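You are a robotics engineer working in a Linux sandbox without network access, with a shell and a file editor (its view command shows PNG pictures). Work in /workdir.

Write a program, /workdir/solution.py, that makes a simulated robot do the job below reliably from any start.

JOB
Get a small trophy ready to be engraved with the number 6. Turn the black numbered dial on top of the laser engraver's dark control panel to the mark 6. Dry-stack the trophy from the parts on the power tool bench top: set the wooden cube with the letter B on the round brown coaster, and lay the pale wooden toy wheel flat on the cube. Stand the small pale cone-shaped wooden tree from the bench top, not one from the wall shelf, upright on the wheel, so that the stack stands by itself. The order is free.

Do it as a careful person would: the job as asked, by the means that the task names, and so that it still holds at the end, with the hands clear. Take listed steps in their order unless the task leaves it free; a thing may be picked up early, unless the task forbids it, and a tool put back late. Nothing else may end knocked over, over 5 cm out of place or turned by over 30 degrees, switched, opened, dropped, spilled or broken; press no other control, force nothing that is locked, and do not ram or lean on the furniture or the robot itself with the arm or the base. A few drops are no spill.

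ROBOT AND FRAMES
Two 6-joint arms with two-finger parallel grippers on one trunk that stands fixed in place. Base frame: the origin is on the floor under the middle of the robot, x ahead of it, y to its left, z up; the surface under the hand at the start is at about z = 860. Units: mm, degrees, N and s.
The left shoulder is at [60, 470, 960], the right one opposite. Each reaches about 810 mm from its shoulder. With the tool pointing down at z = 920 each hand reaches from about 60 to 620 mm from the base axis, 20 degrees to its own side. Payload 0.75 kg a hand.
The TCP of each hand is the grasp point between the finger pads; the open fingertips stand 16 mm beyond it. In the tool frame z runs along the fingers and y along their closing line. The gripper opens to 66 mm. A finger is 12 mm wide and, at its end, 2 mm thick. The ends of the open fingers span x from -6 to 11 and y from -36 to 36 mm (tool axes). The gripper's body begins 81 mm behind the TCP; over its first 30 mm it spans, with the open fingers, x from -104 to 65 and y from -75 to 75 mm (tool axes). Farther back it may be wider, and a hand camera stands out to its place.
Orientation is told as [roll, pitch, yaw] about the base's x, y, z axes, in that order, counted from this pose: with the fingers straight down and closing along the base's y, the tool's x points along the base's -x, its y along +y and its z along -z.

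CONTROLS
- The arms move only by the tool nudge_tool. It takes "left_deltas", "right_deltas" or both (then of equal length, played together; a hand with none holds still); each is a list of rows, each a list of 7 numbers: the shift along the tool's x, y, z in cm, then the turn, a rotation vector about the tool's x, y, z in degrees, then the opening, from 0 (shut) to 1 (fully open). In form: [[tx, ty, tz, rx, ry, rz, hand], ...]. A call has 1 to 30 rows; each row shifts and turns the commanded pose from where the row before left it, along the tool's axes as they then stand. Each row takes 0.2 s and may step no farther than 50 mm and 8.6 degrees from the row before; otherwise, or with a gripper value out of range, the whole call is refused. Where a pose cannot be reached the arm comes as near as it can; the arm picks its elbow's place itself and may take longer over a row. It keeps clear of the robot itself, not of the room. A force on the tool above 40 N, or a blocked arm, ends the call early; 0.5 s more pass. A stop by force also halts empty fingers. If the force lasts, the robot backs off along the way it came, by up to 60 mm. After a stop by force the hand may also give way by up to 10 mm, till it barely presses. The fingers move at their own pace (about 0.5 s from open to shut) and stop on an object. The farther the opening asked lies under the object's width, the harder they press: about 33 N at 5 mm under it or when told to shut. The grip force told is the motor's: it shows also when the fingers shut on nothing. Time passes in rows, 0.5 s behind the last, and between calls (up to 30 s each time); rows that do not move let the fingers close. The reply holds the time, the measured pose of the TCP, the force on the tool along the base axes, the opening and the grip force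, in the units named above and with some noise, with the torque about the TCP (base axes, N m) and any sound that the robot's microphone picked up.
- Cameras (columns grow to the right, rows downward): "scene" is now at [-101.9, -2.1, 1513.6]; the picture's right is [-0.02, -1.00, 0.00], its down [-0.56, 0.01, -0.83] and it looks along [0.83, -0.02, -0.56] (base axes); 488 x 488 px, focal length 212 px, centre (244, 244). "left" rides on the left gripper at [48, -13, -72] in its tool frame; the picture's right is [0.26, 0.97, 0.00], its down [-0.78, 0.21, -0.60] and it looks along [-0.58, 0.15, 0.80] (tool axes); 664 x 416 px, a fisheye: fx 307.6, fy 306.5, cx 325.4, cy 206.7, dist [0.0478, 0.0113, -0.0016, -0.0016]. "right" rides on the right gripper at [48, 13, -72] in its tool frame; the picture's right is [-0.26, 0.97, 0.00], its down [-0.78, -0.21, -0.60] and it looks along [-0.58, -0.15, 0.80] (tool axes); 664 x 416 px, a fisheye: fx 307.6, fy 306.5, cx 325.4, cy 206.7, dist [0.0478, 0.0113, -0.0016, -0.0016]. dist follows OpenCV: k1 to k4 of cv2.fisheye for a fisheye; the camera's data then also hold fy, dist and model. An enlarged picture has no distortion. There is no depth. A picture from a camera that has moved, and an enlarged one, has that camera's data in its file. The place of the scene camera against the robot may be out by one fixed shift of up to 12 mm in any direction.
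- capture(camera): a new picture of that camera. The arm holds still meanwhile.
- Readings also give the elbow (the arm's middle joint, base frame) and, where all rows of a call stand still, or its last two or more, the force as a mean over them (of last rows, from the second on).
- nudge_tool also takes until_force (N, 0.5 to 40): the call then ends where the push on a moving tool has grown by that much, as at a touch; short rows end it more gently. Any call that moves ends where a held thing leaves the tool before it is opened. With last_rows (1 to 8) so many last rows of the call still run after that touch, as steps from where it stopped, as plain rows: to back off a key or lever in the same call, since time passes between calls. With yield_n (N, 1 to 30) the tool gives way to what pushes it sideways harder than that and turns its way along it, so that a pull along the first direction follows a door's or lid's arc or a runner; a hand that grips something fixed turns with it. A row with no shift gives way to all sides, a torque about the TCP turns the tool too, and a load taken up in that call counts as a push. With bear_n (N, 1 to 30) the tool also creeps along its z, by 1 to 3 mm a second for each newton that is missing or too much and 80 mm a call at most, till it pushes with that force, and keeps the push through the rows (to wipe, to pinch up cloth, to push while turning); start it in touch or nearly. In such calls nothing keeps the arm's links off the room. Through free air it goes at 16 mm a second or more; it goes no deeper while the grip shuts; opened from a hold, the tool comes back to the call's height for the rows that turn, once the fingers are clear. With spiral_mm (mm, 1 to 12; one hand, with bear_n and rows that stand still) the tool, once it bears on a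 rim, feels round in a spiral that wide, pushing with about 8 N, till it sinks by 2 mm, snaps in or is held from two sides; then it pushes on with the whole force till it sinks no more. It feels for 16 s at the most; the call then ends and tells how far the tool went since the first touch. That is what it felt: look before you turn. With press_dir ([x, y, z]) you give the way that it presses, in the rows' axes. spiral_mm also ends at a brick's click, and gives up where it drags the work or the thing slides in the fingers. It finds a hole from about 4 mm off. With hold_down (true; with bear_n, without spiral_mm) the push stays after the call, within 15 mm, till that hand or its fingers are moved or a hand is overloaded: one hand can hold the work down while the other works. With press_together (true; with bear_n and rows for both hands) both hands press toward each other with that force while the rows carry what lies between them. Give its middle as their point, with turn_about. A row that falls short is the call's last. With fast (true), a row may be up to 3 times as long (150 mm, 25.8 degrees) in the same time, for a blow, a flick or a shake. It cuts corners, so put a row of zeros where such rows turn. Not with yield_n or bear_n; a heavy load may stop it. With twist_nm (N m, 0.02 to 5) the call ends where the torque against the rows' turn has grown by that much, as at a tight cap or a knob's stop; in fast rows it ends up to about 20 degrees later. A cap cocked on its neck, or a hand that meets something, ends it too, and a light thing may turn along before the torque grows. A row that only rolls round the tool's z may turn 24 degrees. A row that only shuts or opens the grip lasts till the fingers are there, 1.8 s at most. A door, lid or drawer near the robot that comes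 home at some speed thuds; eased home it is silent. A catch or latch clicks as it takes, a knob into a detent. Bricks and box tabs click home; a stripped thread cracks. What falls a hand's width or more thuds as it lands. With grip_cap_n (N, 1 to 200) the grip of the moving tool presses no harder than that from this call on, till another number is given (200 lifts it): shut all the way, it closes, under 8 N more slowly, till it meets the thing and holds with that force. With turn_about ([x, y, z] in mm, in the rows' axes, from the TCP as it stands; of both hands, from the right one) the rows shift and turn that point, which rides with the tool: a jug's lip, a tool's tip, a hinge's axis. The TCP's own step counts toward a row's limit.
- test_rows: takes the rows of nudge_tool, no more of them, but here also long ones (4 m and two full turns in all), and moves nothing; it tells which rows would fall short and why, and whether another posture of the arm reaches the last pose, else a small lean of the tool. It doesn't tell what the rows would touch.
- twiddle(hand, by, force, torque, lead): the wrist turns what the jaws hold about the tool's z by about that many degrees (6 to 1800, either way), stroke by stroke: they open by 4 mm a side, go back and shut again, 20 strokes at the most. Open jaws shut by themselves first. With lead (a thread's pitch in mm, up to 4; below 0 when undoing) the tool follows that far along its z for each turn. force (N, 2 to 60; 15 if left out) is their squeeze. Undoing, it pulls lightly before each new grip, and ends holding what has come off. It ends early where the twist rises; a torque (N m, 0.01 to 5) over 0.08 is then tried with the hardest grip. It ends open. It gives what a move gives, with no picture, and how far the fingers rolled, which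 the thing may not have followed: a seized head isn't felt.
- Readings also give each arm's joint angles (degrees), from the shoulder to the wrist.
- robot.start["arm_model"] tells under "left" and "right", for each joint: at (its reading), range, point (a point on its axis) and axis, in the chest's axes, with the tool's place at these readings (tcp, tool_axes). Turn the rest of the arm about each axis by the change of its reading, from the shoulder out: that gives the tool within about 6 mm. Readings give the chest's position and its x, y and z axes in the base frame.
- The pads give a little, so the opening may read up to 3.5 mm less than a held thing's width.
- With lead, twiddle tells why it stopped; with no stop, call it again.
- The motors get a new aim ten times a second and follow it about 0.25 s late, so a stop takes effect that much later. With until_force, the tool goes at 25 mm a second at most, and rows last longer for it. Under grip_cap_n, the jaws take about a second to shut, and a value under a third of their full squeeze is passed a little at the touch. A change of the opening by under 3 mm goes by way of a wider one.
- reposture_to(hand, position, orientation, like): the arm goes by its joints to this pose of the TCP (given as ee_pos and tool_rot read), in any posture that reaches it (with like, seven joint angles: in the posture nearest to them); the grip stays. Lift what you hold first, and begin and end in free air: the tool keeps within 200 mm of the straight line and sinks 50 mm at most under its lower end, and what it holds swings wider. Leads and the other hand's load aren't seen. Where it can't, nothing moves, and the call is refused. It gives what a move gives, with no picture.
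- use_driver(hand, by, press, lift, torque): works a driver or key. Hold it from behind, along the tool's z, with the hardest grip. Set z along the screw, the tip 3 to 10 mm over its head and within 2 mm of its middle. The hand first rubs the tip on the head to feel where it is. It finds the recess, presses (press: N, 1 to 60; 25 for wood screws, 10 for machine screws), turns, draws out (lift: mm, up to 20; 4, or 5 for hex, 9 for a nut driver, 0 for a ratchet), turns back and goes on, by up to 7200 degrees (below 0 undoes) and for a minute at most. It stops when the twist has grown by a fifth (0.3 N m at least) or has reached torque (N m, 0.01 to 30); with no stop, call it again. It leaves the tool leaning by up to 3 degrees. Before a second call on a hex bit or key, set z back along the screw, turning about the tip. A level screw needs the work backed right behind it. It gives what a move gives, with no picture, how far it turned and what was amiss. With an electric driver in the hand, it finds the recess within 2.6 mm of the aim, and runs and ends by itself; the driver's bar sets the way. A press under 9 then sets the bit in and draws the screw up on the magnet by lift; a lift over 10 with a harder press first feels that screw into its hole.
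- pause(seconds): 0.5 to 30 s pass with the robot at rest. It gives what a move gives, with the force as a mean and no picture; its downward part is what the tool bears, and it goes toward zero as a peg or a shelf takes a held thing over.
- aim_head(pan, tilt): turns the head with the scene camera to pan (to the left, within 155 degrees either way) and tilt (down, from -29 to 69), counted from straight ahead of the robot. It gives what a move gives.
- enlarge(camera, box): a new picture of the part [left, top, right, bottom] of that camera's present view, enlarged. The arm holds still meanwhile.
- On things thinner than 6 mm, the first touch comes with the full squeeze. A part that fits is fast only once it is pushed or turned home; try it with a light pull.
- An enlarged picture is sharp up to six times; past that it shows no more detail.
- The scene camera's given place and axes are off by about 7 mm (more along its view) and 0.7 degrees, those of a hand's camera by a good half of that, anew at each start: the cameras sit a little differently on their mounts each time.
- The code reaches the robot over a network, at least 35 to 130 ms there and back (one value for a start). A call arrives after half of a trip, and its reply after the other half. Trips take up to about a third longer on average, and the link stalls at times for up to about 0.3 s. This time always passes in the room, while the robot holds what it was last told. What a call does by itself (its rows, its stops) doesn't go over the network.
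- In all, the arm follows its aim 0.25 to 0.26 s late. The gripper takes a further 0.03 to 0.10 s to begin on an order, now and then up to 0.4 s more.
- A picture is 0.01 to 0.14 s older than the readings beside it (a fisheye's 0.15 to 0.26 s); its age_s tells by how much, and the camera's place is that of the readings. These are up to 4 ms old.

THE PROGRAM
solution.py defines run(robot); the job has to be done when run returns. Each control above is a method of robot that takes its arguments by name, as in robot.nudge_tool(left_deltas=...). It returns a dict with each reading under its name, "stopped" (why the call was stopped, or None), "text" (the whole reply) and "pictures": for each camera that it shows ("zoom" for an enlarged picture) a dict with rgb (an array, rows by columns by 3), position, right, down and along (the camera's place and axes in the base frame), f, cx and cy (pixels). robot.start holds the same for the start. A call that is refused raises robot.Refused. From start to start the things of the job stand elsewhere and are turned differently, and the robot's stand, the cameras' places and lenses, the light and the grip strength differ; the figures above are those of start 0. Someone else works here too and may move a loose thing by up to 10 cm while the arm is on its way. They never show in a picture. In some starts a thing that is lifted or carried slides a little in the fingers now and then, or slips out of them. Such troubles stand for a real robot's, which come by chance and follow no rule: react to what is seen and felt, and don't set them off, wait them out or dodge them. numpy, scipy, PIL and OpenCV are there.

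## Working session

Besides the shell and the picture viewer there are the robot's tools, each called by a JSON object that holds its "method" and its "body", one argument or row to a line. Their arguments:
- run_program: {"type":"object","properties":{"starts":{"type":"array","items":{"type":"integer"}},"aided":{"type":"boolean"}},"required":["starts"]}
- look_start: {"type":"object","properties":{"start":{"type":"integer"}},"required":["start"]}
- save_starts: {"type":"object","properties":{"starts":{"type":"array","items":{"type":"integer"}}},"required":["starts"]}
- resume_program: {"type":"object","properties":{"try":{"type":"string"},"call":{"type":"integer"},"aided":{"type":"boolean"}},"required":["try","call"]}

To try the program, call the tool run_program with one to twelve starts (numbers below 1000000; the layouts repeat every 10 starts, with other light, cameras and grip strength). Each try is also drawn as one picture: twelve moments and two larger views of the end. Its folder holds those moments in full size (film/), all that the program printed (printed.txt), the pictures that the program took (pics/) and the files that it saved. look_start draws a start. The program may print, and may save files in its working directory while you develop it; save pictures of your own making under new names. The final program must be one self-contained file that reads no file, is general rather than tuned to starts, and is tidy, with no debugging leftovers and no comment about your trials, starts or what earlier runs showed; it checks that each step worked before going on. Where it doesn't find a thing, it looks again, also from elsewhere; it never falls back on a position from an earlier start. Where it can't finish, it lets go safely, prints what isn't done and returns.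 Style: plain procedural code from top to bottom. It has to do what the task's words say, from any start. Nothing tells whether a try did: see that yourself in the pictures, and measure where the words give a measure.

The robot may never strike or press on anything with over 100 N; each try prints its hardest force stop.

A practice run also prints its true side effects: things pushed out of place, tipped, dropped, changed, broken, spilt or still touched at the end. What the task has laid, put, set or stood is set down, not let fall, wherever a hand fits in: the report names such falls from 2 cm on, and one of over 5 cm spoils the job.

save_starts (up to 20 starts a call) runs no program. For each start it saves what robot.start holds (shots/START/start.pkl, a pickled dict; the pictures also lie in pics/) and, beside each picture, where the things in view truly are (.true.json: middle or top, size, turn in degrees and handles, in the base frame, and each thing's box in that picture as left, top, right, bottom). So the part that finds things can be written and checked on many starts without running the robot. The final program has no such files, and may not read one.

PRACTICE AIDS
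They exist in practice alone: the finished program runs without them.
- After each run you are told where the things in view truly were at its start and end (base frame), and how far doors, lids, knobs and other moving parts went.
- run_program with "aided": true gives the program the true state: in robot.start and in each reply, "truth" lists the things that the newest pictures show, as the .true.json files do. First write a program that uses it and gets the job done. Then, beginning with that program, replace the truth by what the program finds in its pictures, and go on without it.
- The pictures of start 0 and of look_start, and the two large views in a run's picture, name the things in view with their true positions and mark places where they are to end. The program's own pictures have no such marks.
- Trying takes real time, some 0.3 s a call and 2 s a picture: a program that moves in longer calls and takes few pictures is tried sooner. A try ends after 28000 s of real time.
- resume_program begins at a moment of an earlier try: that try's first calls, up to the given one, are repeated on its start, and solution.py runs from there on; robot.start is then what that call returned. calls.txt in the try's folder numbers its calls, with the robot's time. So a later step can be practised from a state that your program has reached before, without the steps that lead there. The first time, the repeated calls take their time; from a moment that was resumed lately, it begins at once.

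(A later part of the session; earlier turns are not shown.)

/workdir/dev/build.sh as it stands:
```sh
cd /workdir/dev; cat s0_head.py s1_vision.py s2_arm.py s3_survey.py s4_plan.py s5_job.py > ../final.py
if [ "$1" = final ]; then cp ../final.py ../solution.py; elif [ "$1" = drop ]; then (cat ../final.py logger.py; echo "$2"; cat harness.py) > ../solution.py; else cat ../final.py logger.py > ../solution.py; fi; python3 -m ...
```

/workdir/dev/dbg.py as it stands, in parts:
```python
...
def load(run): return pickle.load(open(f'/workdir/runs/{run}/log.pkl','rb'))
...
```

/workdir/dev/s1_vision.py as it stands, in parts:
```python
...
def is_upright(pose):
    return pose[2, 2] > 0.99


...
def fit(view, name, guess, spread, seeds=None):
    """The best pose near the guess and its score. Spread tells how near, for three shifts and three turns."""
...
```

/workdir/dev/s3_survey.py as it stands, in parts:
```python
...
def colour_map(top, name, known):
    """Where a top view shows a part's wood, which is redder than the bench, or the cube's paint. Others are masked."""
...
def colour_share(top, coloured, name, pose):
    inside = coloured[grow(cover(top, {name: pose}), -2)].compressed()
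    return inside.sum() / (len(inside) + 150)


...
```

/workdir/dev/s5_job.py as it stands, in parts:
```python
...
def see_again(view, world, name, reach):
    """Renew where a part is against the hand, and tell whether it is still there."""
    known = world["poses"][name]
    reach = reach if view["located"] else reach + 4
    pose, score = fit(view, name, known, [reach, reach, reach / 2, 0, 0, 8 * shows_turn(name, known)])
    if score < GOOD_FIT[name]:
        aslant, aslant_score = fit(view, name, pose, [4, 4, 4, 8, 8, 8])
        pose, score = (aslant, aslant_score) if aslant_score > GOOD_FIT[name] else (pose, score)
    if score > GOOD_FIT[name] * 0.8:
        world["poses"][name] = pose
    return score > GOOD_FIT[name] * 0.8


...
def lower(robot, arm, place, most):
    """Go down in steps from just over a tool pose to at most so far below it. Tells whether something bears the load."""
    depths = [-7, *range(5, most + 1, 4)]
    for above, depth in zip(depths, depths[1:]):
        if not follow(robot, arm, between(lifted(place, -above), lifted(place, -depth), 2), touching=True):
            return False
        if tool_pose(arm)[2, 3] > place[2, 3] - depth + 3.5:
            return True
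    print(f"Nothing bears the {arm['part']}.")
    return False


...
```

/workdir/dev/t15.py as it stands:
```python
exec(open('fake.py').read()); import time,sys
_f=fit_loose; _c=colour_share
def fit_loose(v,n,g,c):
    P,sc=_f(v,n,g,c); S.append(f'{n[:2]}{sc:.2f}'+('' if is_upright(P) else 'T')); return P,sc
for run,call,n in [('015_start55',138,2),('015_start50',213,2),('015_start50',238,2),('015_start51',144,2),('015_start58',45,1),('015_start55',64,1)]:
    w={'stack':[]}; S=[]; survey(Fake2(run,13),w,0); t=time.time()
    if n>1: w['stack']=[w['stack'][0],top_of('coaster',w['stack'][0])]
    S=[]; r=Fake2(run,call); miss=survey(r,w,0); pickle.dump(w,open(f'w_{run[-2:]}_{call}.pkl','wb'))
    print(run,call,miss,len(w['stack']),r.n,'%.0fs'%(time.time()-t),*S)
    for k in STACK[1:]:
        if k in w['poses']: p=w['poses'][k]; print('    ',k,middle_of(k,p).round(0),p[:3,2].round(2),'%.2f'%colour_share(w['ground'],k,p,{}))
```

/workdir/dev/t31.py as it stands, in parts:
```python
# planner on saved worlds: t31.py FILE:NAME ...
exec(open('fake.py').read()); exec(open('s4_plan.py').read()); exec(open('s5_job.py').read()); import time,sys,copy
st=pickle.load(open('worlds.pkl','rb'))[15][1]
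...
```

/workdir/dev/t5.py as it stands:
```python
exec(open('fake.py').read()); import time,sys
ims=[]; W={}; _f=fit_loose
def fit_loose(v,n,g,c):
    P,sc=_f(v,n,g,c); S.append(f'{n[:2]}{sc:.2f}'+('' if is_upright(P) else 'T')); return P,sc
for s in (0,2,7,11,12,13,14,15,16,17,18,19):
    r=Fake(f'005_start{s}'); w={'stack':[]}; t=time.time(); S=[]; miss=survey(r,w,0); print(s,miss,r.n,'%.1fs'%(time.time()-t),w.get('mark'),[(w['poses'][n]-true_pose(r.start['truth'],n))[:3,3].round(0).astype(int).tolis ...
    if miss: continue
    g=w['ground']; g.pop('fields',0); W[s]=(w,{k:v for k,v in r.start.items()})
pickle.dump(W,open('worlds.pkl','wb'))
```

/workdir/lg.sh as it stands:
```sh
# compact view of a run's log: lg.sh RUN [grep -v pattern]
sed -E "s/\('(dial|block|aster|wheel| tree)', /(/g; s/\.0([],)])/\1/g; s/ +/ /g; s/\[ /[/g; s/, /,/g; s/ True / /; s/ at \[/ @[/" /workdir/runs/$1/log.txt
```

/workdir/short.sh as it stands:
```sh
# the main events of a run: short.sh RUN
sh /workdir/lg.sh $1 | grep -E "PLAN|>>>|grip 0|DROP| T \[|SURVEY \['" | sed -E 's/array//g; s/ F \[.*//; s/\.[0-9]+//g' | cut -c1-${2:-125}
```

```bash
cd /workdir/dev; python3 - <<'EOF'
s=open('s5_job.py').read()
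s=s.replace('''        aslant, aslant_score = fit(view, name, pose, [4, 4, 4, 8, 8, 8])
        pose, score = (aslant''','''        aslant = pose if is_upright(known) else fit(view, name, known, [reach, reach, reach / 2, 20, 20, 20])[0]
        aslant, aslant_score = fit(view, name, aslant, [4, 4, 4, 8, 8, 8])
        pose, score = (aslant''')
s=s.replace('''"""Go down in steps from just over a tool pose to at most so far below it. Tells whether something bears the load."""''','''"""Go down in steps from just over a tool pose to at most so far below it. Tells whether the load is borne."""''')
open('s5_job.py','w').write(s)
s=open('t15.py').read().replace("colour_share(w['ground'],k,p,{})","colour_share(w['ground'],colour_map(w['ground'],k,{}),k,p)"); open('t15.py','w').write(s)
EOF
awk 'length>120' s*.py; cp worlds.pkl /tmp/worlds_old.pkl; (python3 t5.py > /tmp/a1.txt 2>&1 & python3 t15.py > /tmp/a2.txt 2>&1; wait); cat /tmp/a1.txt /tmp/a2.txt
```

```text
0 [] 9 16.7s 2.9891122185935575 [[-8, -4, 0], [-7, -4, 0], [-7, -5, 0], [-8, -4, 0], [-9, -4, 0]] tr0.60 cu0.62 wh0.55
2 [] 9 15.8s 3.0031863893071815 [[-7, -5, 0], [-6, -4, 0], [-6, -3, 0], [-6, -4, 0], [-10, -6, 0]] tr0.57 cu0.56 wh0.57
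7 [] 9 14.1s 3.0085007985432943 [[-7, -1, 0], [-10, -2, 0], [-12, -2, 0], [-10, -3, 0], [-7, -5, 0]] tr0.61 cu0.60 wh0.55
11 [] 9 14.4s 2.9770150738457835 [[-6, -3, 0], [-5, -2, 0], [-2, -1, 0], [-6, -1, 0], [-11, 1, 0]] tr0.58 cu0.64 wh0.55
12 [] 9 15.4s 3.0149106385807194 [[-1, 2, 0], [1, 1, 0], [1, 0, 0], [1, 2, 0], [-2, 2, 0]] tr0.61 cu0.51 wh0.55
13 [] 9 17.8s 2.9838640299936134 [[7, 2, 0], [8, 3, 0], [9, 3, 0], [7, 3, 0], [3, 2, 0]] tr0.64 cu0.71 wh0.57
14 [] 9 17.9s 2.9951838063697016 [[-3, -12, 0], [-4, -13, 0], [-6, -14, 0], [-6, -17, 0], [0, -15, 0]] tr0.60 cu0.54 wh0.54
15 [] 9 17.5s 3.0021089201172195 [[7, 2, 0], [7, 3, 0], [8, 3, 0], [6, 3, 0], [4, 3, 0]] tr0.60 cu0.65 wh0.58
16 [] 9 13.8s 2.987730157499512 [[2, -4, 0], [2, -3, 0], [3, -3, 0], [1, -3, 0], [0, -3, 0]] tr0.60 cu0.67 wh0.56
17 [] 9 15.7s 3.0144566857566435 [[-2, -12, 0], [-4, -11, 0], [-5, -10, 0], [-3, -12, 0], [-4, -14, 0]] tr0.58 cu0.66 wh0.56
18 [] 9 14.5s 2.991452542350938 [[2, 2, 0], [2, 2, 0], [1, 2, 0], [1, 1, 0], [3, 0, 0]] tr0.63 cu0.63 wh0.57
19 [] 9 14.9s 2.970233204246809 [[-2, -5, 0], [-1, -5, 0], [1, -6, 0], [-2, -4, 0], [-10, -3, 0]] tr0.64 cu0.64 wh0.57
015_start55 138 [] 2 12 28s tr0.60 wh0.17 wh0.45T wh0.45T wh0.52T
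     cube [582. -40. 894.] [0. 0. 1.] 0.73
     wheel [553. -22. 898.] [-0.87  0.49  0.  ] 0.82
     tree [ 422. -158.  895.] [-0.02  0.    1.  ] 0.86
015_start50 213 ['wheel'] 2 11 40s tr0.62 wh0.27T wh0.24T wh0.24T
     cube [447. -90. 894.] [0. 0. 1.] 0.73
     tree [ 376. -228.  895.] [0.01 0.01 1.  ] 0.86
015_start50 238 ['wheel'] 2 12 38s tr0.61 wh0.20T wh0.27T wh0.25T wh0.24T
     cube [447. -90. 894.] [0. 0. 1.] 0.73
     tree [ 376. -228.  895.] [0.01 0.01 1.  ] 0.85
015_start51 144 ['wheel'] 2 14 41s tr0.58 wh0.20T wh0.22T wh0.11T wh0.19T wh0.22T wh0.12T
     cube [459.   2. 894.] [0. 0. 1.] 0.55
     tree [ 377. -170.  895.] [0. 0. 1.] 0.87
015_start58 45 [] 1 9 16s tr0.59 cu0.59T wh0.56
     cube [518. 126. 880.] [ 0.96 -0.29  0.  ] 0.96
     wheel [342.   8. 867.] [0. 0. 1.] 0.93
     tree [ 371. -112.  895.] [0. 0. 1.] 0.87
015_start55 64 [] 1 9 18s tr0.59 cu0.55T wh0.57
     cube [509.  13. 880.] [-0.94  0.35 -0.  ] 0.71
     wheel [393. -40. 867.] [0. 0. 1.] 0.92
     tree [ 422. -158.  895.] [-0.02  0.    1.  ] 0.86
```

```bash
cd /workdir; for r in 015_start50 015_start51 015_start55; do sh lg.sh $r | grep -E "DROP|SURVEY" | cut -c1-200 | head -12; echo; done; (cd dev; python3 t6.py 0 2 11 13 14 > /tmp/a1.txt 2>&1 &  python3 t6.py 15 16 17 18 19 > /tmp/a2.txt 2>&1; wait); cut -c1-110 /tmp/a1.txt /tmp/a2.txt
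```

```text
[13 3s] SURVEY [] 2.95 1 (90) ([371,67,880],0) ([451,-79,867],0) ([350,-100,867],0) ([380,-220,911],0)
[25 52s] DROP cube 64 [418.7 -36.3 897.5] [0.1 0.1 1. ]
[42 69s] SURVEY [] 2.95 1 (90) ([417,-20,880],90) ([451,-79,867],0) ([350,-100,867],0) ([380,-220,911],0)
[78 152s] SURVEY [] 2.95 1 (90) ([455,-82,894],180) ([451,-79,867],0) ([350,-100,867],0) ([380,-220,911],0)
[111 223s] SURVEY [] 2.95 1 (90) ([495,-174,880],180) ([451,-79,867],0) ([350,-100,867],0) ([380,-220,911],0)
[146 308s] SURVEY [] 2.95 1 (90) ([452,-78,894],90) ([451,-79,867],0) ([350,-100,867],0) ([380,-220,911],0)
[180 388s] SURVEY [] 2.95 2 (90) ([452,-82,894],0) ([452,-79,867],0) ([350,-100,867],0) ([380,-220,911],0)
[192 430s] DROP wheel 40 [408.2 -105. 931.9] [-0. 0. 1.]
[213 446s] SURVEY [] 2.95 2
[238 505s] SURVEY [] 2.95 2 (90) ([452,-82,894],0) ([452,-79,867],0) ([178,49,53],180) ([380,-220,911],0)

[13 3s] SURVEY [] 3.05 1 (90) ([309,55,880],0) ([458,-7,867],0) ([350,-50,867],0) ([380,-170,911],0)
[25 49s] DROP cube 49 [413.8 1.8 899.6] [-0. 0. 1.]
[42 66s] SURVEY [] 3.15 1 (90) ([415,-94,880],90) ([458,-7,867],0) ([350,-50,867],0) ([380,-170,911],0)
[70 131s] SURVEY [] 3.0 1 (90) ([299,-199,880],90) ([458,-7,867],0) ([350,-50,867],0) ([384,-175,911],0)
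[107 216s] SURVEY [] 2.9 2 (90) ([465,-3,894],0) ([458,-7,867],0) ([350,-50,867],0) ([384,-175,911],0)
[122 262s] DROP wheel 63 [416.4 -32.2 945.5] [-0.5 0.4 0.8]
[144 280s] SURVEY [] 2.9 2 (90) ([465,-2,894],0) ([458,-7,867],0) ([222,-990,24],90) ([384,-175,911],0)

[13 3s] SURVEY [] 3.05 1 (90) ([373,42,880],0) ([587,-51,867],0) ([400,-50,867],0) ([430,-170,911],0)
[32 47s] SURVEY [] 3.05 1 (90) ([441,44,880],0) ([587,-51,867],0) ([400,-50,867],0) ([430,-170,911],0)
[46 100s] DROP cube 31 [566.1 -16. 920.1] [-0.3 -0.6 0.7]
[64 118s] SURVEY [] 2.95 1 (90) ([517,3,880],90) ([587,-51,867],0) ([400,-50,867],0) ([430,-170,911],0)
[76 140s] SURVEY [] 3.05 1 (90) ([517,3,880],90) ([587,-51,867],0) ([400,-50,867],0) ([430,-170,911],0)
[107 213s] SURVEY [] 3.05 2 (90) ([590,-50,894],0) ([587,-51,867],0) ([400,-50,867],0) ([430,-170,911],0)
[119 256s] DROP wheel 41 [543.1 -34. 944.6] [0. 0. 1.]
[138 272s] SURVEY [] 3.05 2 (90) ([590,-50,894],0) ([587,-51,867],0) ([560,-32,898],90) ([430,-170,911],0)
[159 327s] SURVEY [] 3.05 2 (90) ([590,-50,894],0) ([587,-51,867],0) ([560,-32,898],90) ([430,-170,911],0)
[180 378s] SURVEY [] 3.05 2 (90) ([590,-50,894],0) ([587,-51,867],0) ([560,-32,898],90) ([430,-170,911],0)
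[201 432s] SURVEY [] 3.05 2 (90) ([590,-50,894],0) ([587,-51,867],0) ([560,-32,898],90) ([430,-170,911],0)
[220 480s] SURVEY [] 3.05 2 (90) ([590,-50,894],0) ([587,-51,867],0) ([560,-32,898],90) ([430,-170,911],0)

0 dial l az8 t44 -90 True 1.8s
   cube r az68 t44 1.3 -> r az25 t44 1.0  True 1.0s 3.5s 19 25 32 40 41 43 37
   wheel r az53 t16 0.0 -> r az28 t16 0.9  True 0.6s 3.1s 24 41 60 82 78 74
   tree r az38 t27 0.1 -> r az48 t28 0.1  True 2.2s 4.4s 19 26 39 60 80 92 91 88
2 dial l az8 t48 -60.0 True 1.0s
   cube r az62 t60 2.7 -> r az11 t60 1.9 [402.  67. 860.] True 1.9s 3.7s 17 21 24 29 33 38 43 37 31 25 19 20
   cube r az101 t32 0.3 -> r az30 t32 0.3  True 0.3s 2.2s 19 26 33 43 55 61 58 56 54 49 41 34
   wheel r az30 t32 0.2 -> r az30 t32 0.9  True 0.2s 2.2s 22 36 50 59 68 77 85 92 83 74
   tree r az38 t36 0.1 -> r az32 t36 0.1  True 0.9s 2.7s 21 33 44 69 86 96 90
11 dial l az16 t32 -90 True 1.4s
   cube r az66 t24 0.0 -> r az50 t24 0.3  True 0.7s 2.9s 17 22 27 31 34 37 34
   wheel r az60 t20 0.0 -> r az50 t20 0.8  True 0.4s 2.8s 23 37 53 72 82 78
   tree r az45 t28 0.0 -> r az50 t28 0.1  True 2.1s 4.5s 21 21 21 22 35 61 87 87 87 88
13 dial l az15 t48 -90 True 1.2s
   cube r az42 t40 1.0 -> r az45 t40 0.6  True 0.5s 2.8s 16 18 20 23 26 29 32 35 38 42 35 29 31 34
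   wheel r az53 t16 0.0 -> r az42 t16 0.9  True 0.4s 2.7s 18 26 36 47 57 66 74 75
   tree r az40 t27 0.1 -> r az32 t28 0.1  True 1.8s 3.6s 20 29 39 55 79 91 91 88
14 dial l az29 t24 -90 True 1.8s
   cube l az-50 t28 0.0 -> l az-15 t28 0.7  True 0.3s 2.1s 17 20 22 25 26 25 24 31 39 46 45 37
   wheel l az-52 t28 0.0 -> l az-22 t28 1.1  True 0.3s 2.3s 17 21 24 28 31 35 42 51 61 71 75
   tree l az-59 t35 0.0 -> l az-20 t36 0.1  True 1.1s 3.6s 21 22 23 24 25 26 27 28 29 50 71 83 85 88
15 dial l az0 t44 -60.0 True 1.4s
   cube r az23 t36 0.4 -> r az35 t36 0.4  True 0.4s 2.1s 19 23 24 25 27 30 33 36 39
   wheel r az30 t36 0.4 -> r az35 t36 1.0  True 0.3s 2.4s 17 20 23 33 51 66 82 84 74
   tree r az15 t40 0.5 -> r az40 t40 0.1  True 1.0s 2.7s 18 23 29 50 71 86 94 95 88
16 dial l az-0 t44 -60.0 True 1.2s
   cube r az90 t32 0.2 -> r az45 t32 0.3  True 0.5s 2.3s 17 21 25 29 32 34 36 39
   wheel r az30 t32 0.2 -> r az45 t32 0.9  True 0.3s 2.1s 19 27 40 61 76 79 74
   tree r az22 t36 0.3 -> r az48 t36 0.1  True 1.2s 2.9s 20 28 37 48 61 74 87 92 88
17 dial l az15 t32 -90 True 1.5s
   cube l az31 t32 1.0 -> l az-5 t32 0.6  True 0.4s 2.4s 23 37 51 47 43 40 39 37 35 34
   wheel l az-60 t20 0.0 -> l az-10 t20 1.0  True 0.4s 2.4s 21 31 41 60 71 74 74 74
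   tree l az-60 t37 0.0 -> l az-5 t36 0.4  True 1.4s 3.3s 18 22 27 43 59 73 85 90 88
18 dial l az22 t32 -90 True 1.5s
   cube r az38 t36 0.2 -> r az45 t36 0.4  True 0.4s 2.1s 17 23 29 31 32 33
   wheel l az-60 t24 0.0 -> l az-45 t24 0.9  True 0.4s 2.2s 18 27 39 52 62 69 76 74
   tree l az-60 t36 0.0 -> l az-40 t36 0.1  True 1.3s 3.1s 19 27 33 40 46 56 70 83 88
19 dial l az15 t28 -90 True 1.6s
   cube r az84 t28 0.1 -> r az50 t28 0.3  True 0.6s 2.5s 20 27 33 36 37 38 38 34
   wheel l az-60 t24 0.0 -> l az-40 t24 0.9  True 0.4s 2.7s 20 29 38 59 70 71 74
   tree l az-61 t37 0.0 -> l az-45 t36 0.1  True 1.7s 3.9s 18 22 26 45 65 84 88 88 88
```

```bash
cd /workdir/runs; ls -d 0[01]*| tr '\n' ' '; echo; grep -H -i -E "left the|leaves|slipp|did not get through" 01[124789]*/printed.txt | cut -c1-190
```

```text
002_start0 003_start2 004_start1 004_start6 005_start0 005_start11 005_start12 005_start13 005_start14 005_start15 005_start16 005_start17 005_start18 005_start19 005_start2 005_start7 006_start1 007_start21 008_start21 008_start22 008_start23 009_start22 009_start23 010_start14 010_start21 010_start22 011_start30 011_start32 011_start34 011_start36 012_start41 012_start43 012_start45 012_start47 012_start48 012_start49 013_start36 013_start47 013_start52 013_start54 014_start36 014_start52 015_start50 015_start51 015_start55 015_start58 016_start0 017_start60 017_start63 017_start64 017_start67 018_start61 018_start62 018_start65 018_start66 018_start68 018_start69 019_start71 019_start72 019_start74 019_start76 
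011_start34/printed.txt:The left arm was stopped: stopped in row 11 (left hand): the held thing left the tool; the commanded pose is now the measured one
011_start36/printed.txt:The right arm was stopped: stopped in row 14 (right hand): the held thing left the tool; the commanded pose is now the measured one
011_start36/printed.txt:The right arm was stopped: stopped in row 15 (right hand): the held thing left the tool; the commanded pose is now the measured one
012_start48/printed.txt:The left arm was stopped: stopped in row 13 (left hand): the held thing left the tool; the commanded pose is now the measured one
017_start64/printed.txt:The left arm did not get through its move: stopped in row 8 (left hand): the held thing left the tool; the commanded pose is now the measured one
018_start61/printed.txt:The right arm did not get through its move: stopped in row 13 (right hand): the held thing left the tool; the commanded pose is now the measured one
018_start65/printed.txt:The right arm did not get through its move: stopped in row 9 (right hand): the held thing left the tool; the commanded pose is now the measured one
018_start66/printed.txt:The right arm did not get through its move: stopped in row 15 (right hand): the held thing left the tool; the commanded pose is now the measured one
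```

```bash
cd /workdir; for r in 011_start34 011_start36 012_start48 017_start64 018_start61 018_start65 018_start66; do echo == $r; sh lg.sh $r | grep -v "  fit" | grep -v "  arm" | grep -B5 -A1 "left the tool" | cut -c1-150 | sed -E 's/\(\[[0-9,-]+\],0\)//g'; done
```

```text
== 011_start34
[107 228s] look w 66.0 (180.5)    
[107 228s] fit hand tree 0.57 [-0.2 0.8 0.4] [0. 0. 0.] @[399.3 -19.5 861. ]
[108 231s] go l 4 [399. -19.1 896.3] [-52. 36.] miss [-1. -0.2 0.8] F16 [40. 76.]
[110 235s] grip 0 45.6 [398.2 -19.6 897.5] F [0.5,-1,-0.4]
[111 237s] go l 4 [398.2 -19.6 915.5] [-53. 36.] miss [0.3 0.5 -3.3] F9 [39. 75.]
[112 240s] >>> The left arm was stopped: stopped in row 11 (left hand): the held thing left the tool; the commanded pose is now the measured one
[113 241s] go l 14 False [596.8 91.5 1010.8] [-23. 36.] miss [-71.9 -37.2 -54.7] F14 [41. 62.]
== 011_start36
[66 143s] look w 66.0 (179.7)    
[66 143s] fit hand cube 0.47 [0. 0.3 -0.1] [0. 0. -0.1] @[334.4 84. 859.8]
[67 146s] go r 5 [334.5 76.9 893.5] [90. 32.] miss [0.7 -0.5 -0.8] F19 [48. 61.]
[69 150s] grip 0 38.9 [335.7 76.7 893.3] F [-2.8,-4.6,0.2]
[70 152s] go r 4 [335.7 76.7 911.3] [91. 32.] miss [0.1 -0.1 -2.8] F9 [47. 59.]
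[71 155s] >>> The right arm was stopped: stopped in row 14 (right hand): the held thing left the tool; the commanded pose is now the measured one
[72 156s] go r 14 False [558.2 -47.7 939. ] [45. 32.] miss [-47.8 20.5 -12.3] F7 [49. 52.]
--
[92 202s] look w 66.0 (179.7)    
[92 202s] fit hand cube 0.42 [0. 0.2 -0.2] [0. 0. 0.4] @[430.9 4.2 860.1]
[93 205s] go r 5 [430. -2.9 893.9] [82. 32.] miss [0.5 -1.2 -0.2] F17 [46. 65.]
[95 209s] grip 0 38.9 [431. -4.6 893.6] F [1.7,1.9,1.1]
[96 211s] go r 4 [431. -4.6 911.6] [82. 32.] miss [-0.5 -0.6 -2.2] F8 [45. 64.]
[97 215s] >>> The right arm was stopped: stopped in row 15 (right hand): the held thing left the tool; the commanded pose is now the measured one
[98 216s] go r 12 False [557.5 -48.7 938.9] [45. 32.] miss [-2.2 0.4 1.7] F7 [53. 43.]
== 012_start48
[128 270s] look w 65.9 (180.5)    
[128 270s] fit hand tree 0.51 [-0.2 -0.2 0.2] [0. 0. 0.] @[357.7 -115.7 861.1]
[129 274s] go l 4 [357.4 -115.3 896.4] [-60. 36.] miss [-0.8 -1.6 0.7] F21 [59. 42.]
[131 277s] grip 0 45.8 [356.6 -117. 897.4] F [-4.4,10.6,0.7]
[132 279s] go l 4 [356.6 -117. 915.4] [-60. 36.] miss [-0.6 0.9 -5.6] F10 [59. 40.]
[133 283s] >>> The left arm was stopped: stopped in row 13 (left hand): the held thing left the tool; the commanded pose is now the measured one
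[134 284s] go l 10 False [430.1 -1.2 994.6] [-45. 36.] miss [0.5 -0.2 0.1] F21 [42. 54.]
== 017_start64
[48 91s] arm [1.7 -3.4 -4.1] [0.2 0.7 2.6]
[48 91s] look L w 38.9
[48 91s] fit hand cube 0.62 [0.5 0.6 0.2] [-1.1 -0.3 0.5] @[340.4 172.4 876.5]
[48 91s] fit hand cube 0.61 [0.5 0.6 0.1] [-1.1 -0.3 0.6] @[340.4 172.3 876.4]
[48 91s] fit hand cube 0.62 [0. 0. 0.1] [-0. 0. 0.] @[340.5 172.4 876.4]
[49 96s] >>> The left arm did not get through its move: stopped in row 8 (left hand): the held thing left the tool; the commanded pose is now the meas
[50 97s] go l 25 False [628.1 149.5 928.3] [-10. 28.] miss [-243.1 -0.4 -8. ] F4 [19. 101.]
== 018_start61
[118 246s] fit hand tree 0.47 [0. 0. 0.] [0.1 -0.1 -1.1] @[367.7 -173.4 876.9]
[118 246s] fit hand tree 0.46 [0.2 -0.2 0. ] [0.8 1.4 -1.5] @[367.7 -173.4 876.8]
[118 246s] fit hand tree 0.47 [0.1 0.1 0. ] [0.1 -0.1 0. ] @[367.8 -173.4 876.9]
[118 246s] fit hand tree 0.47 [0.3 -0.1 -0. ] [0.8 1.4 -0.9] @[367.7 -173.3 876.8]
[118 246s] fit hand tree 0.46 [-0.1 -0.1 0. ] [-0. 0. -0.6] @[367.7 -173.4 876.8]
[119 254s] >>> The right arm did not get through its move: stopped in row 13 (right hand): the held thing left the tool; the commanded pose is now the
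[120 254s] go r 16 False [450.4 -4.4 983.6] [51. 28.] miss [-13.8 -63.1 -12.4] F7 [36. 64.]
== 018_start65
[73 156s] arm [-4.3 7.2 1.6] [-0.2 -2.6 1.7]
[73 156s] look L w 38.9
[73 156s] fit hand cube 0.66 [-0.6 1.2 0.2] [-0.2 -0.3 -0.5] @[372.2 41.2 871.9]
[73 156s] fit hand cube 0.66 [-0.6 1.2 0.1] [-0.2 -0.3 -0.5] @[372.2 41.2 871.8]
[73 156s] fit hand cube 0.66 [0.1 -0.1 -0. ] [-0.1 -0.1 -0.3] @[372.2 41.1 871.8]
[74 161s] >>> The right arm did not get through its move: stopped in row 9 (right hand): the held thing left the tool; the commanded pose is now the m
[75 162s] go r 19 False [582.3 -58.5 927.9] [40. 32.] miss [-145.1 68.7 -0.3] F4 [46. 59.]
== 018_start66
[129 296s] arm [-11. 23.5 1.9] [-1. -1.7 2.5]
[129 296s] look L w 46.0
[129 296s] fit hand tree 0.51 [-0.6 -0.8 0.2] [0.2 1.1 0.8] @[423.7 -156.5 878.1]
[129 296s] fit hand tree 0.51 [-0.6 -0.7 0.2] [0.2 1.1 -4.3] @[423.7 -156.4 878. ]
[129 296s] fit hand tree 0.51 [-0. -0.1 0. ] [-0.1 0. -0.9] @[423.7 -156.5 878.1]
[130 303s] >>> The right arm did not get through its move: stopped in row 15 (right hand): the held thing left the tool; the commanded pose is now the
[131 304s] go r 18 False [519.3 23.9 984. ] [49. 41.] miss [-27.6 -63.5 -8.4] F11 [38. 66.]
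```

```bash
cd /workdir/dev; sh build.sh drop "DROPS = {'cube': 0, 'wheel': 0, 'tree': 2}; FAR = (10, 130); TUMBLE = 0.0; SEED = 1; ROUNDS = 11"; tail -25 ../solution.py | head -8
```

```text
DROPS = {'cube': 0, 'wheel': 0, 'tree': 2}; FAR = (10, 130); TUMBLE = 0.0; SEED = 1; ROUNDS = 11


# ======== practice only: drop parts on the way to the stack
WANTED_MARK = 3
_H = {'left': dict(DROPS), 'on': False}
_set_down, _travel = set_down, travel
def set_down(robot, world, arm, goal, support=None):
```

{"method": "run_program", "body": {
  "starts": [50,53,57,54],
  "aided": true
}}

```text
start 50: the program ran to its end; ended at 755 s after 241 calls; force stops 0; side effects: none; picture: runs/021_start50/film.png
truly, at the start (base frame, mm): laser engraver numeral dial middle [560.0, 130.0, 1064.0], turned to 90.0 degrees (shut 0.0, open 270.0); letter block middle [371.0, 67.0, 880.0], turned -112.0 degrees; coaster middle [451.0, -79.0, 867.0], turned -107.0 degrees; toy wheel middle [350.0, -100.0, 867.0], turned 90.0 degrees; turned tree middle [380.0, -220.0, 911.0], turned 90.0 degrees; laser engraver lid middle [546.0, 400.0, 1041.0], turned to -0.0 degrees (shut 0.0, open 92.0); battery pack release button middle [385.0, -395.0, 882.0], turned to -0.0 degrees (shut 0.0, open 12.0); battery pack middle [440.0, -400.0, 886.0], turned -95.0 degrees; battery pack middle [468.0, -580.0, 897.0], turned -139.0 degrees; laser engraver mode dial middle [386.0, 130.0, 960.0], turned to -0.0 degrees (shut 0.0, open 90.0); cordless drill middle [580.0, -610.0, 897.0], turned -83.0 degrees; cordless drill trigger middle [588.0, -613.0, 897.0], slid to -0.0 (shut 0.0, open 8.0)
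truly, at the end (base frame, mm): laser engraver numeral dial middle [560.0, 130.0, 1064.0], turned to 90.0 degrees (shut 0.0, open 270.0); letter block middle [451.0, -80.0, 894.0], turned -145.0 degrees; coaster middle [451.0, -79.0, 867.0], turned -107.0 degrees; toy wheel middle [449.0, -81.0, 921.0], turned 70.0 degrees; turned tree middle [442.0, -80.0, 979.0], turned 167.0 degrees; laser engraver lid middle [546.0, 400.0, 1041.0], turned to -0.0 degrees (shut 0.0, open 92.0); battery pack release button middle [385.0, -395.0, 882.0], turned to -0.0 degrees (shut 0.0, open 12.0); battery pack middle [440.0, -400.0, 886.0], turned -95.0 degrees; battery pack middle [468.0, -580.0, 897.0], turned -139.0 degrees; laser engraver start button middle [450.0, 150.0, 1054.0], slid to -0.0 (shut 0.0, open 4.0); laser engraver mode dial middle [386.0, 130.0, 960.0], turned to -0.0 degrees (shut 0.0, open 90.0); laser engraver stop button middle [450.0, 110.0, 1054.0], slid to -0.0 (shut 0.0, open 4.0); cordless drill middle [580.0, -610.0, 897.0], turned -83.0 degrees; cordless drill trigger middle [588.0, -613.0, 897.0], slid to -0.0 (shut 0.0, open 8.0)
truly, parts that move: laser engraver numeral dial turns from 0 (shut) to 270 (open) degrees: 90 at the start, 90 to 90 on the way, 90 at the end; laser engraver lid turns from 0 (shut) to 92 (open) degrees: -0 at the start, -0 to -0 on the way, -0 at the end; battery pack release button turns from 0 (shut) to 12 (open) degrees: -0 at the start, -0 to -0 on the way, -0 at the end; laser engraver mode dial turns from 0 (shut) to 90 (open) degrees: -0 at the start, -0 to -0 on the way, -0 at the end; cordless drill trigger slides from 0 (shut) to 8 (open) mm: -0 at the start, -0 to -0 on the way, -0 at the end; laser engraver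 start button slides from 0 (shut) to 4 (open) mm: -0 at the start, -0 to -0 on the way, -0 at the end; laser engraver stop button slides from 0 (shut) to 4 (open) mm: -0 at the start, -0 to -0 on the way, -0 at the end; power tool bench second upper drawer slides from 0 (shut) to 336 (open) mm: 0 at the start, 0 to 0 on the way, 0 at the end
The cube is not where it was seen.
Not found: tree.
Not found: tree.
The right arm did not get through its move: stopped in row 9 (right hand): the held thing left the tool; the commanded pose is now the measured one
The dial is set and the trophy stands.
calls 241 real 1790

start 53: the program ran to its end; ended at 550 s after 219 calls; force stops 0; side effects: none; picture: runs/021_start53/film.png
truly, at the start (base frame, mm): laser engraver numeral dial middle [560.0, 130.0, 1064.0], turned to 90.0 degrees (shut 0.0, open 270.0); letter block middle [351.0, 130.0, 880.0], turned 132.0 degrees; coaster middle [526.0, -150.0, 867.0], turned 45.0 degrees; toy wheel middle [350.0, -100.0, 867.0], turned 90.0 degrees; turned tree middle [380.0, -220.0, 911.0], turned 90.0 degrees; laser engraver lid middle [546.0, 400.0, 1041.0], turned to -0.0 degrees (shut 0.0, open 92.0); battery pack release button middle [385.0, -395.0, 882.0], turned to -0.0 degrees (shut 0.0, open 12.0); battery pack middle [440.0, -400.0, 886.0], turned -95.0 degrees; battery pack middle [468.0, -580.0, 897.0], turned -139.0 degrees; laser engraver start button middle [450.0, 150.0, 1054.0], slid to -0.0 (shut 0.0, open 4.0); laser engraver mode dial middle [386.0, 130.0, 960.0], turned to -0.0 degrees (shut 0.0, open 90.0); laser engraver stop button middle [450.0, 110.0, 1054.0], slid to -0.0 (shut 0.0, open 4.0); cordless drill middle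 [580.0, -610.0, 897.0], turned -83.0 degrees; cordless drill trigger middle [588.0, -613.0, 897.0], slid to -0.0 (shut 0.0, open 8.0)
truly, at the end (base frame, mm): laser engraver numeral dial middle [560.0, 130.0, 1064.0], turned to 90.0 degrees (shut 0.0, open 270.0); letter block middle [527.0, -151.0, 894.0], turned 144.0 degrees; coaster middle [526.0, -150.0, 867.0], turned 45.0 degrees; toy wheel middle [528.0, -151.0, 921.0], turned 90.0 degrees; turned tree middle [527.0, -152.0, 979.0], turned -101.0 degrees; laser engraver lid middle [546.0, 400.0, 1041.0], turned to -0.0 degrees (shut 0.0, open 92.0); battery pack release button middle [385.0, -395.0, 882.0], turned to -0.0 degrees (shut 0.0, open 12.0); battery pack middle [440.0, -400.0, 886.0], turned -95.0 degrees; battery pack middle [468.0, -580.0, 897.0], turned -139.0 degrees; laser engraver start button middle [450.0, 150.0, 1054.0], slid to -0.0 (shut 0.0, open 4.0); laser engraver mode dial middle [386.0, 130.0, 960.0], turned to -0.0 degrees (shut 0.0, open 90.0); laser engraver stop button middle [450.0, 110.0, 1054.0], slid to -0.0 (shut 0.0, open 4.0); cordless drill middle [580.0, -610.0, 897.0], turned -83.0 degrees; cordless drill trigger middle [588.0, -613.0, 897.0], slid to -0.0 (shut 0.0, open 8.0)
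truly, parts that move: laser engraver numeral dial turns from 0 (shut) to 270 (open) degrees: 90 at the start, 90 to 90 on the way, 90 at the end; laser engraver lid turns from 0 (shut) to 92 (open) degrees: -0 at the start, -0 to -0 on the way, -0 at the end; battery pack release button turns from 0 (shut) to 12 (open) degrees: -0 at the start, -0 to -0 on the way, -0 at the end; laser engraver start button slides from 0 (shut) to 4 (open) mm: -0 at the start, -0 to -0 on the way, -0 at the end; laser engraver mode dial turns from 0 (shut) to 90 (open) degrees: -0 at the start, -0 to -0 on the way, -0 at the end; laser engraver stop button slides from 0 (shut) to 4 (open) mm: -0 at the start, -0 to -0 on the way, -0 at the end; cordless drill trigger slides from 0 (shut) to 8 (open) mm: -0 at the start, -0 to -0 on the way, -0 at the end; power tool bench second upper drawer slides from 0 (shut) to 336 (open) mm: 0 at the start, 0 to 0 on the way, 0 at the end
The cube is not where it was seen.
The dial is set and the trophy stands.
calls 219 real 1142

start 57: the program ran to its end; ended at 464 s after 182 calls; force stops 0; side effects: none; picture: runs/021_start57/film.png
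truly, at the start (base frame, mm): laser engraver numeral dial middle [560.0, 230.0, 1064.0], turned to 90.0 degrees (shut 0.0, open 270.0); letter block middle [326.0, 206.0, 880.0], turned -58.0 degrees; coaster middle [490.0, 63.0, 867.0], turned -90.0 degrees; toy wheel middle [350.0, 0.0, 867.0], turned 90.0 degrees; turned tree middle [380.0, -120.0, 911.0], turned 90.0 degrees; laser engraver lid middle [546.0, 500.0, 1041.0], turned to -0.0 degrees (shut 0.0, open 92.0); laser engraver start button middle [450.0, 250.0, 1054.0], slid to -0.0 (shut 0.0, open 4.0); battery pack middle [468.0, -480.0, 897.0], turned -139.0 degrees; laser engraver stop button middle [450.0, 210.0, 1054.0], slid to -0.0 (shut 0.0, open 4.0); laser engraver mode dial middle [386.0, 230.0, 960.0], turned to -0.0 degrees (shut 0.0, open 90.0); battery pack release button middle [385.0, -295.0, 882.0], turned to -0.0 degrees (shut 0.0, open 12.0); battery pack middle [440.0, -300.0, 886.0], turned -95.0 degrees; cordless drill trigger middle [588.0, -513.0, 897.0], slid to -0.0 (shut 0.0, open 8.0); cordless drill middle [580.0, -510.0, 897.0], turned -83.0 degrees
truly, at the end (base frame, mm): laser engraver numeral dial middle [560.0, 230.0, 1064.0], turned to 90.0 degrees (shut 0.0, open 270.0); letter block middle [495.0, 65.0, 894.0], turned -95.0 degrees; coaster middle [491.0, 63.0, 867.0], turned -90.0 degrees; toy wheel middle [498.0, 70.0, 921.0], turned 129.0 degrees; turned tree middle [498.0, 70.0, 979.0], turned 144.0 degrees; laser engraver lid middle [546.0, 500.0, 1041.0], turned to -0.0 degrees (shut 0.0, open 92.0); laser engraver start button middle [450.0, 250.0, 1054.0], slid to -0.0 (shut 0.0, open 4.0); battery pack middle [468.0, -480.0, 897.0], turned -139.0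 degrees; laser engraver stop button middle [450.0, 210.0, 1054.0], slid to -0.0 (shut 0.0, open 4.0); laser engraver mode dial middle [386.0, 230.0, 960.0], turned to -0.0 degrees (shut 0.0, open 90.0); battery pack release button middle [385.0, -295.0, 882.0], turned to -0.0 degrees (shut 0.0, open 12.0); battery pack middle [440.0, -300.0, 886.0], turned -95.0 degrees; cordless drill trigger middle [588.0, -513.0, 897.0], slid to -0.0 (shut 0.0, open 8.0); cordless drill middle [580.0, -510.0, 897.0], turned -83.0 degrees
truly, parts that move: laser engraver numeral dial turns from 0 (shut) to 270 (open) degrees: 90 at the start, 90 to 90 on the way, 90 at the end; laser engraver lid turns from 0 (shut) to 92 (open) degrees: -0 at the start, -0 to -0 on the way, -0 at the end; laser engraver start button slides from 0 (shut) to 4 (open) mm: -0 at the start, -0 to -0 on the way, -0 at the end; laser engraver stop button slides from 0 (shut) to 4 (open) mm: -0 at the start, -0 to -0 on the way, -0 at the end; laser engraver mode dial turns from 0 (shut) to 90 (open) degrees: -0 at the start, -0 to -0 on the way, -0 at the end; battery pack release button turns from 0 (shut) to 12 (open) degrees: -0 at the start, -0 to -0 on the way, -0 at the end; cordless drill trigger slides from 0 (shut) to 8 (open) mm: -0 at the start, -0 to -0 on the way, -0 at the end; power tool bench second upper drawer slides from 0 (shut) to 336 (open) mm: 0 at the start, 0 to 0 on the way, 0 at the end
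The dial is set and the trophy stands.
calls 182 real 936

start 54: the program ran to its end; ended at 702 s after 258 calls; force stops 0; side effects: none; picture: runs/021_start54/film.png
truly, at the start (base frame, mm): laser engraver numeral dial middle [560.0, 330.0, 1064.0], turned to 90.0 degrees (shut 0.0, open 270.0); letter block middle [338.0, 176.0, 880.0], turned 130.0 degrees; coaster middle [630.0, 153.0, 867.0], turned -180.0 degrees; toy wheel middle [350.0, 100.0, 867.0], turned 90.0 degrees; turned tree middle [380.0, -20.0, 911.0], turned 90.0 degrees; laser engraver mode dial middle [386.0, 330.0, 960.0], turned to -0.0 degrees (shut 0.0, open 90.0); laser engraver lid middle [546.0, 600.0, 1041.0], turned to -0.0 degrees (shut 0.0, open 92.0); battery pack release button middle [473.0, -435.0, 897.0], turned to -0.0 degrees (shut 0.0, open 12.0); battery pack middle [468.0, -380.0, 897.0], turned -139.0 degrees; cordless drill trigger middle [588.0, -413.0, 897.0], slid to -0.0 (shut 0.0, open 8.0); battery pack release button middle [385.0, -195.0, 882.0], turned to -0.0 degrees (shut 0.0, open 12.0); battery pack middle [468.0, -730.0, 897.0], turned -167.0 degrees; cordless drill middle [580.0, -410.0, 897.0], turned -83.0 degrees; battery pack middle [440.0, -200.0, 886.0], turned -95.0 degrees; cordless drill chuck middle [640.0, -518.0, 897.0], turned to 0.0 degrees (shut 0.0, open 360.0)
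truly, at the end (base frame, mm): laser engraver numeral dial middle [560.0, 330.0, 1064.0], turned to 90.0 degrees (shut 0.0, open 270.0); letter block middle [632.0, 154.0, 894.0], turned 165.0 degrees; coaster middle [631.0, 153.0, 867.0], turned -180.0 degrees; toy wheel middle [633.0, 154.0, 921.0], turned 117.0 degrees; turned tree middle [632.0, 155.0, 979.0], turned -98.0 degrees; laser engraver start button middle [450.0, 350.0, 1054.0], slid to -0.0 (shut 0.0, open 4.0); laser engraver stop button middle [450.0, 310.0, 1054.0], slid to -0.0 (shut 0.0, open 4.0); laser engraver mode dial middle [386.0, 330.0, 960.0], turned to -0.0 degrees (shut 0.0, open 90.0); laser engraver lid middle [546.0, 600.0, 1041.0], turned to -0.0 degrees (shut 0.0, open 92.0); battery pack release button middle [473.0, -435.0, 897.0], turned to -0.0 degrees (shut 0.0, open 12.0); battery pack middle [468.0, -380.0, 897.0], turned -139.0 degrees; cordless drill trigger middle [588.0, -413.0, 897.0], slid to -0.0 (shut 0.0, open 8.0); battery pack release button middle [385.0, -195.0, 882.0], turned to -0.0 degrees (shut 0.0, open 12.0); battery pack middle [468.0, -730.0, 897.0], turned -167.0 degrees; cordless drill middle [580.0, -410.0, 897.0], turned -83.0 degrees; battery pack middle [440.0, -200.0, 886.0], turned -95.0 degrees
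truly, parts that move: laser engraver numeral dial turns from 0 (shut) to 270 (open) degrees: 90 at the start, 90 to 90 on the way, 90 at the end; laser engraver mode dial turns from 0 (shut) to 90 (open) degrees: -0 at the start, -0 to -0 on the way, -0 at the end; laser engraver lid turns from 0 (shut) to 92 (open) degrees: -0 at the start, -0 to -0 on the way, -0 at the end; battery pack release button turns from 0 (shut) to 12 (open) degrees: -0 at the start, -0 to -0 on the way, -0 at the end; cordless drill trigger slides from 0 (shut) to 8 (open) mm: -0 at the start, -0 to -0 on the way, -0 at the end; battery pack release button turns from 0 (shut) to 12 (open) degrees: -0 at the start, -0 to -0 on the way, -0 at the end; cordless drill chuck turns from 0 (shut) to 360 (open) degrees: 0 at the start, 0 to 0 on the way, 0 at the end; laser engraver start button slides from 0 (shut) to 4 (open) mm: -0 at the start, -0 to -0 on the way, -0 at the end
The left arm did not get through its move: stopped in row 17 (left hand): the held thing left the tool; the commanded pose is now the measured one
The dial is set and the trophy stands.
calls 258 real 1554
```

```bash
cd /workdir; sh short.sh 021_start50 170 | tail -32; sh lg.sh 021_start50 | grep SURVEY | cut -c1-170
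```

```text
[13 3s] PLAN cube right direct from [367 59 860. ] [0. 0. 1.]
[18 33s] >>> The cube is not where it was seen.
[31 46s] PLAN cube left direct from [313 127 860. ] [0. 0. 1.]
[40 87s] grip 0 39 [311 127 895]
[51 112s] go l 7 T [444 -84. 908] [-55. 29.] miss [0 -2 5] F24 [63. 28.]
[66 129s] PLAN wheel right direct from [346 -107 860. ] [0. 0. 1.]
[75 165s] grip 0 46 [345. -108 882]
[82 181s] go r 7 T [443 -91 932] [40. 21.] miss [0 1 3] F13 [37. 70.]
[95 195s] PLAN tree right direct from [375 -228 860] [0. 0. 1.]
[104 229s] grip 0 48 [375 -225 895]
[107 240s] DROP tree 38 [438 -116 950] [0. 0. 1.]
[130 255s] SURVEY ['tree'] 2 3 (90) ([451,-80,894],0) ([451,-79,867],0) ([448,-81,921],0) ([378,-327,876],104)
[136 379s] >>> Not found: tree.
[153 380s] SURVEY ['tree'] 2 3 (90) ([451,-80,894],0) ([451,-79,867],0) ([448,-81,921],0) ([378,-327,876],104)
[159 521s] >>> Not found: tree.
[176 522s] PLAN tree right direct from [325 -350 888] [0 0 -0]
[185 601s] grip 0 44 [357 -331 891]
[188 614s] >>> The right arm did not get through its move: stopped in row 9 (right hand): the held thing left the tool; the commanded pose is now the measured one
[189 614s] DROP tree 51 [319 -315 909] [0 0 -0]
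[212 629s] PLAN tree right direct from [312 -341 888] [0 0 -0]
[221 700s] grip 0 44 [344 -324 890]
[228 728s] go r 7 T [449 -99 957] [125. 81.] miss [0 0 4] F7 [60. 53.]
[241 746s] >>> The dial is set and the trophy stands.
[13 3s] SURVEY [] 2.9930665027350187 1 (90) ([371,67,880],0) ([451,-79,867],0) ([350,-100,867],0) ([380,-220,911],0)
[31 46s] SURVEY [] 2.9954170605167745 1 (90) ([317,135,880],0) ([451,-79,867],0) ([350,-100,867],0) ([380,-220,911],0)
[66 129s] SURVEY [] 2.9984863101194295 2 (90) ([450,-81,894],0) ([451,-79,867],0) ([350,-100,867],0) ([380,-220,911],0)
[95 195s] SURVEY [] 2.9917837409923473 3 (90) ([451,-81,894],0) ([451,-79,867],0) ([449,-81,921],0) ([380,-220,911],0)
[130 255s] SURVEY ['tree'] 2.984362941732009 3 (90) ([451,-80,894],0) ([451,-79,867],0) ([448,-81,921],0) ([378,-327,876],104)
[153 380s] SURVEY ['tree'] 2.981847078618011 3 (90) ([451,-80,894],0) ([451,-79,867],0) ([448,-81,921],0) ([378,-327,876],104)
[176 522s] SURVEY [] 2.996975675225258 3 (90) ([451,-80,894],0) ([451,-79,867],0) ([448,-81,921],0) ([378,-327,876],104)
[212 629s] SURVEY [] 3.0011568937838695 3 (90) ([451,-80,894],0) ([451,-79,867],0) ([448,-81,921],0) ([363,-317,876],104)
[241 746s] SURVEY [] 2.9995109233384327 4 (90) ([451,-80,894],0) ([451,-79,867],0) ([449,-81,921],0) ([442,-80,979],0)
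```

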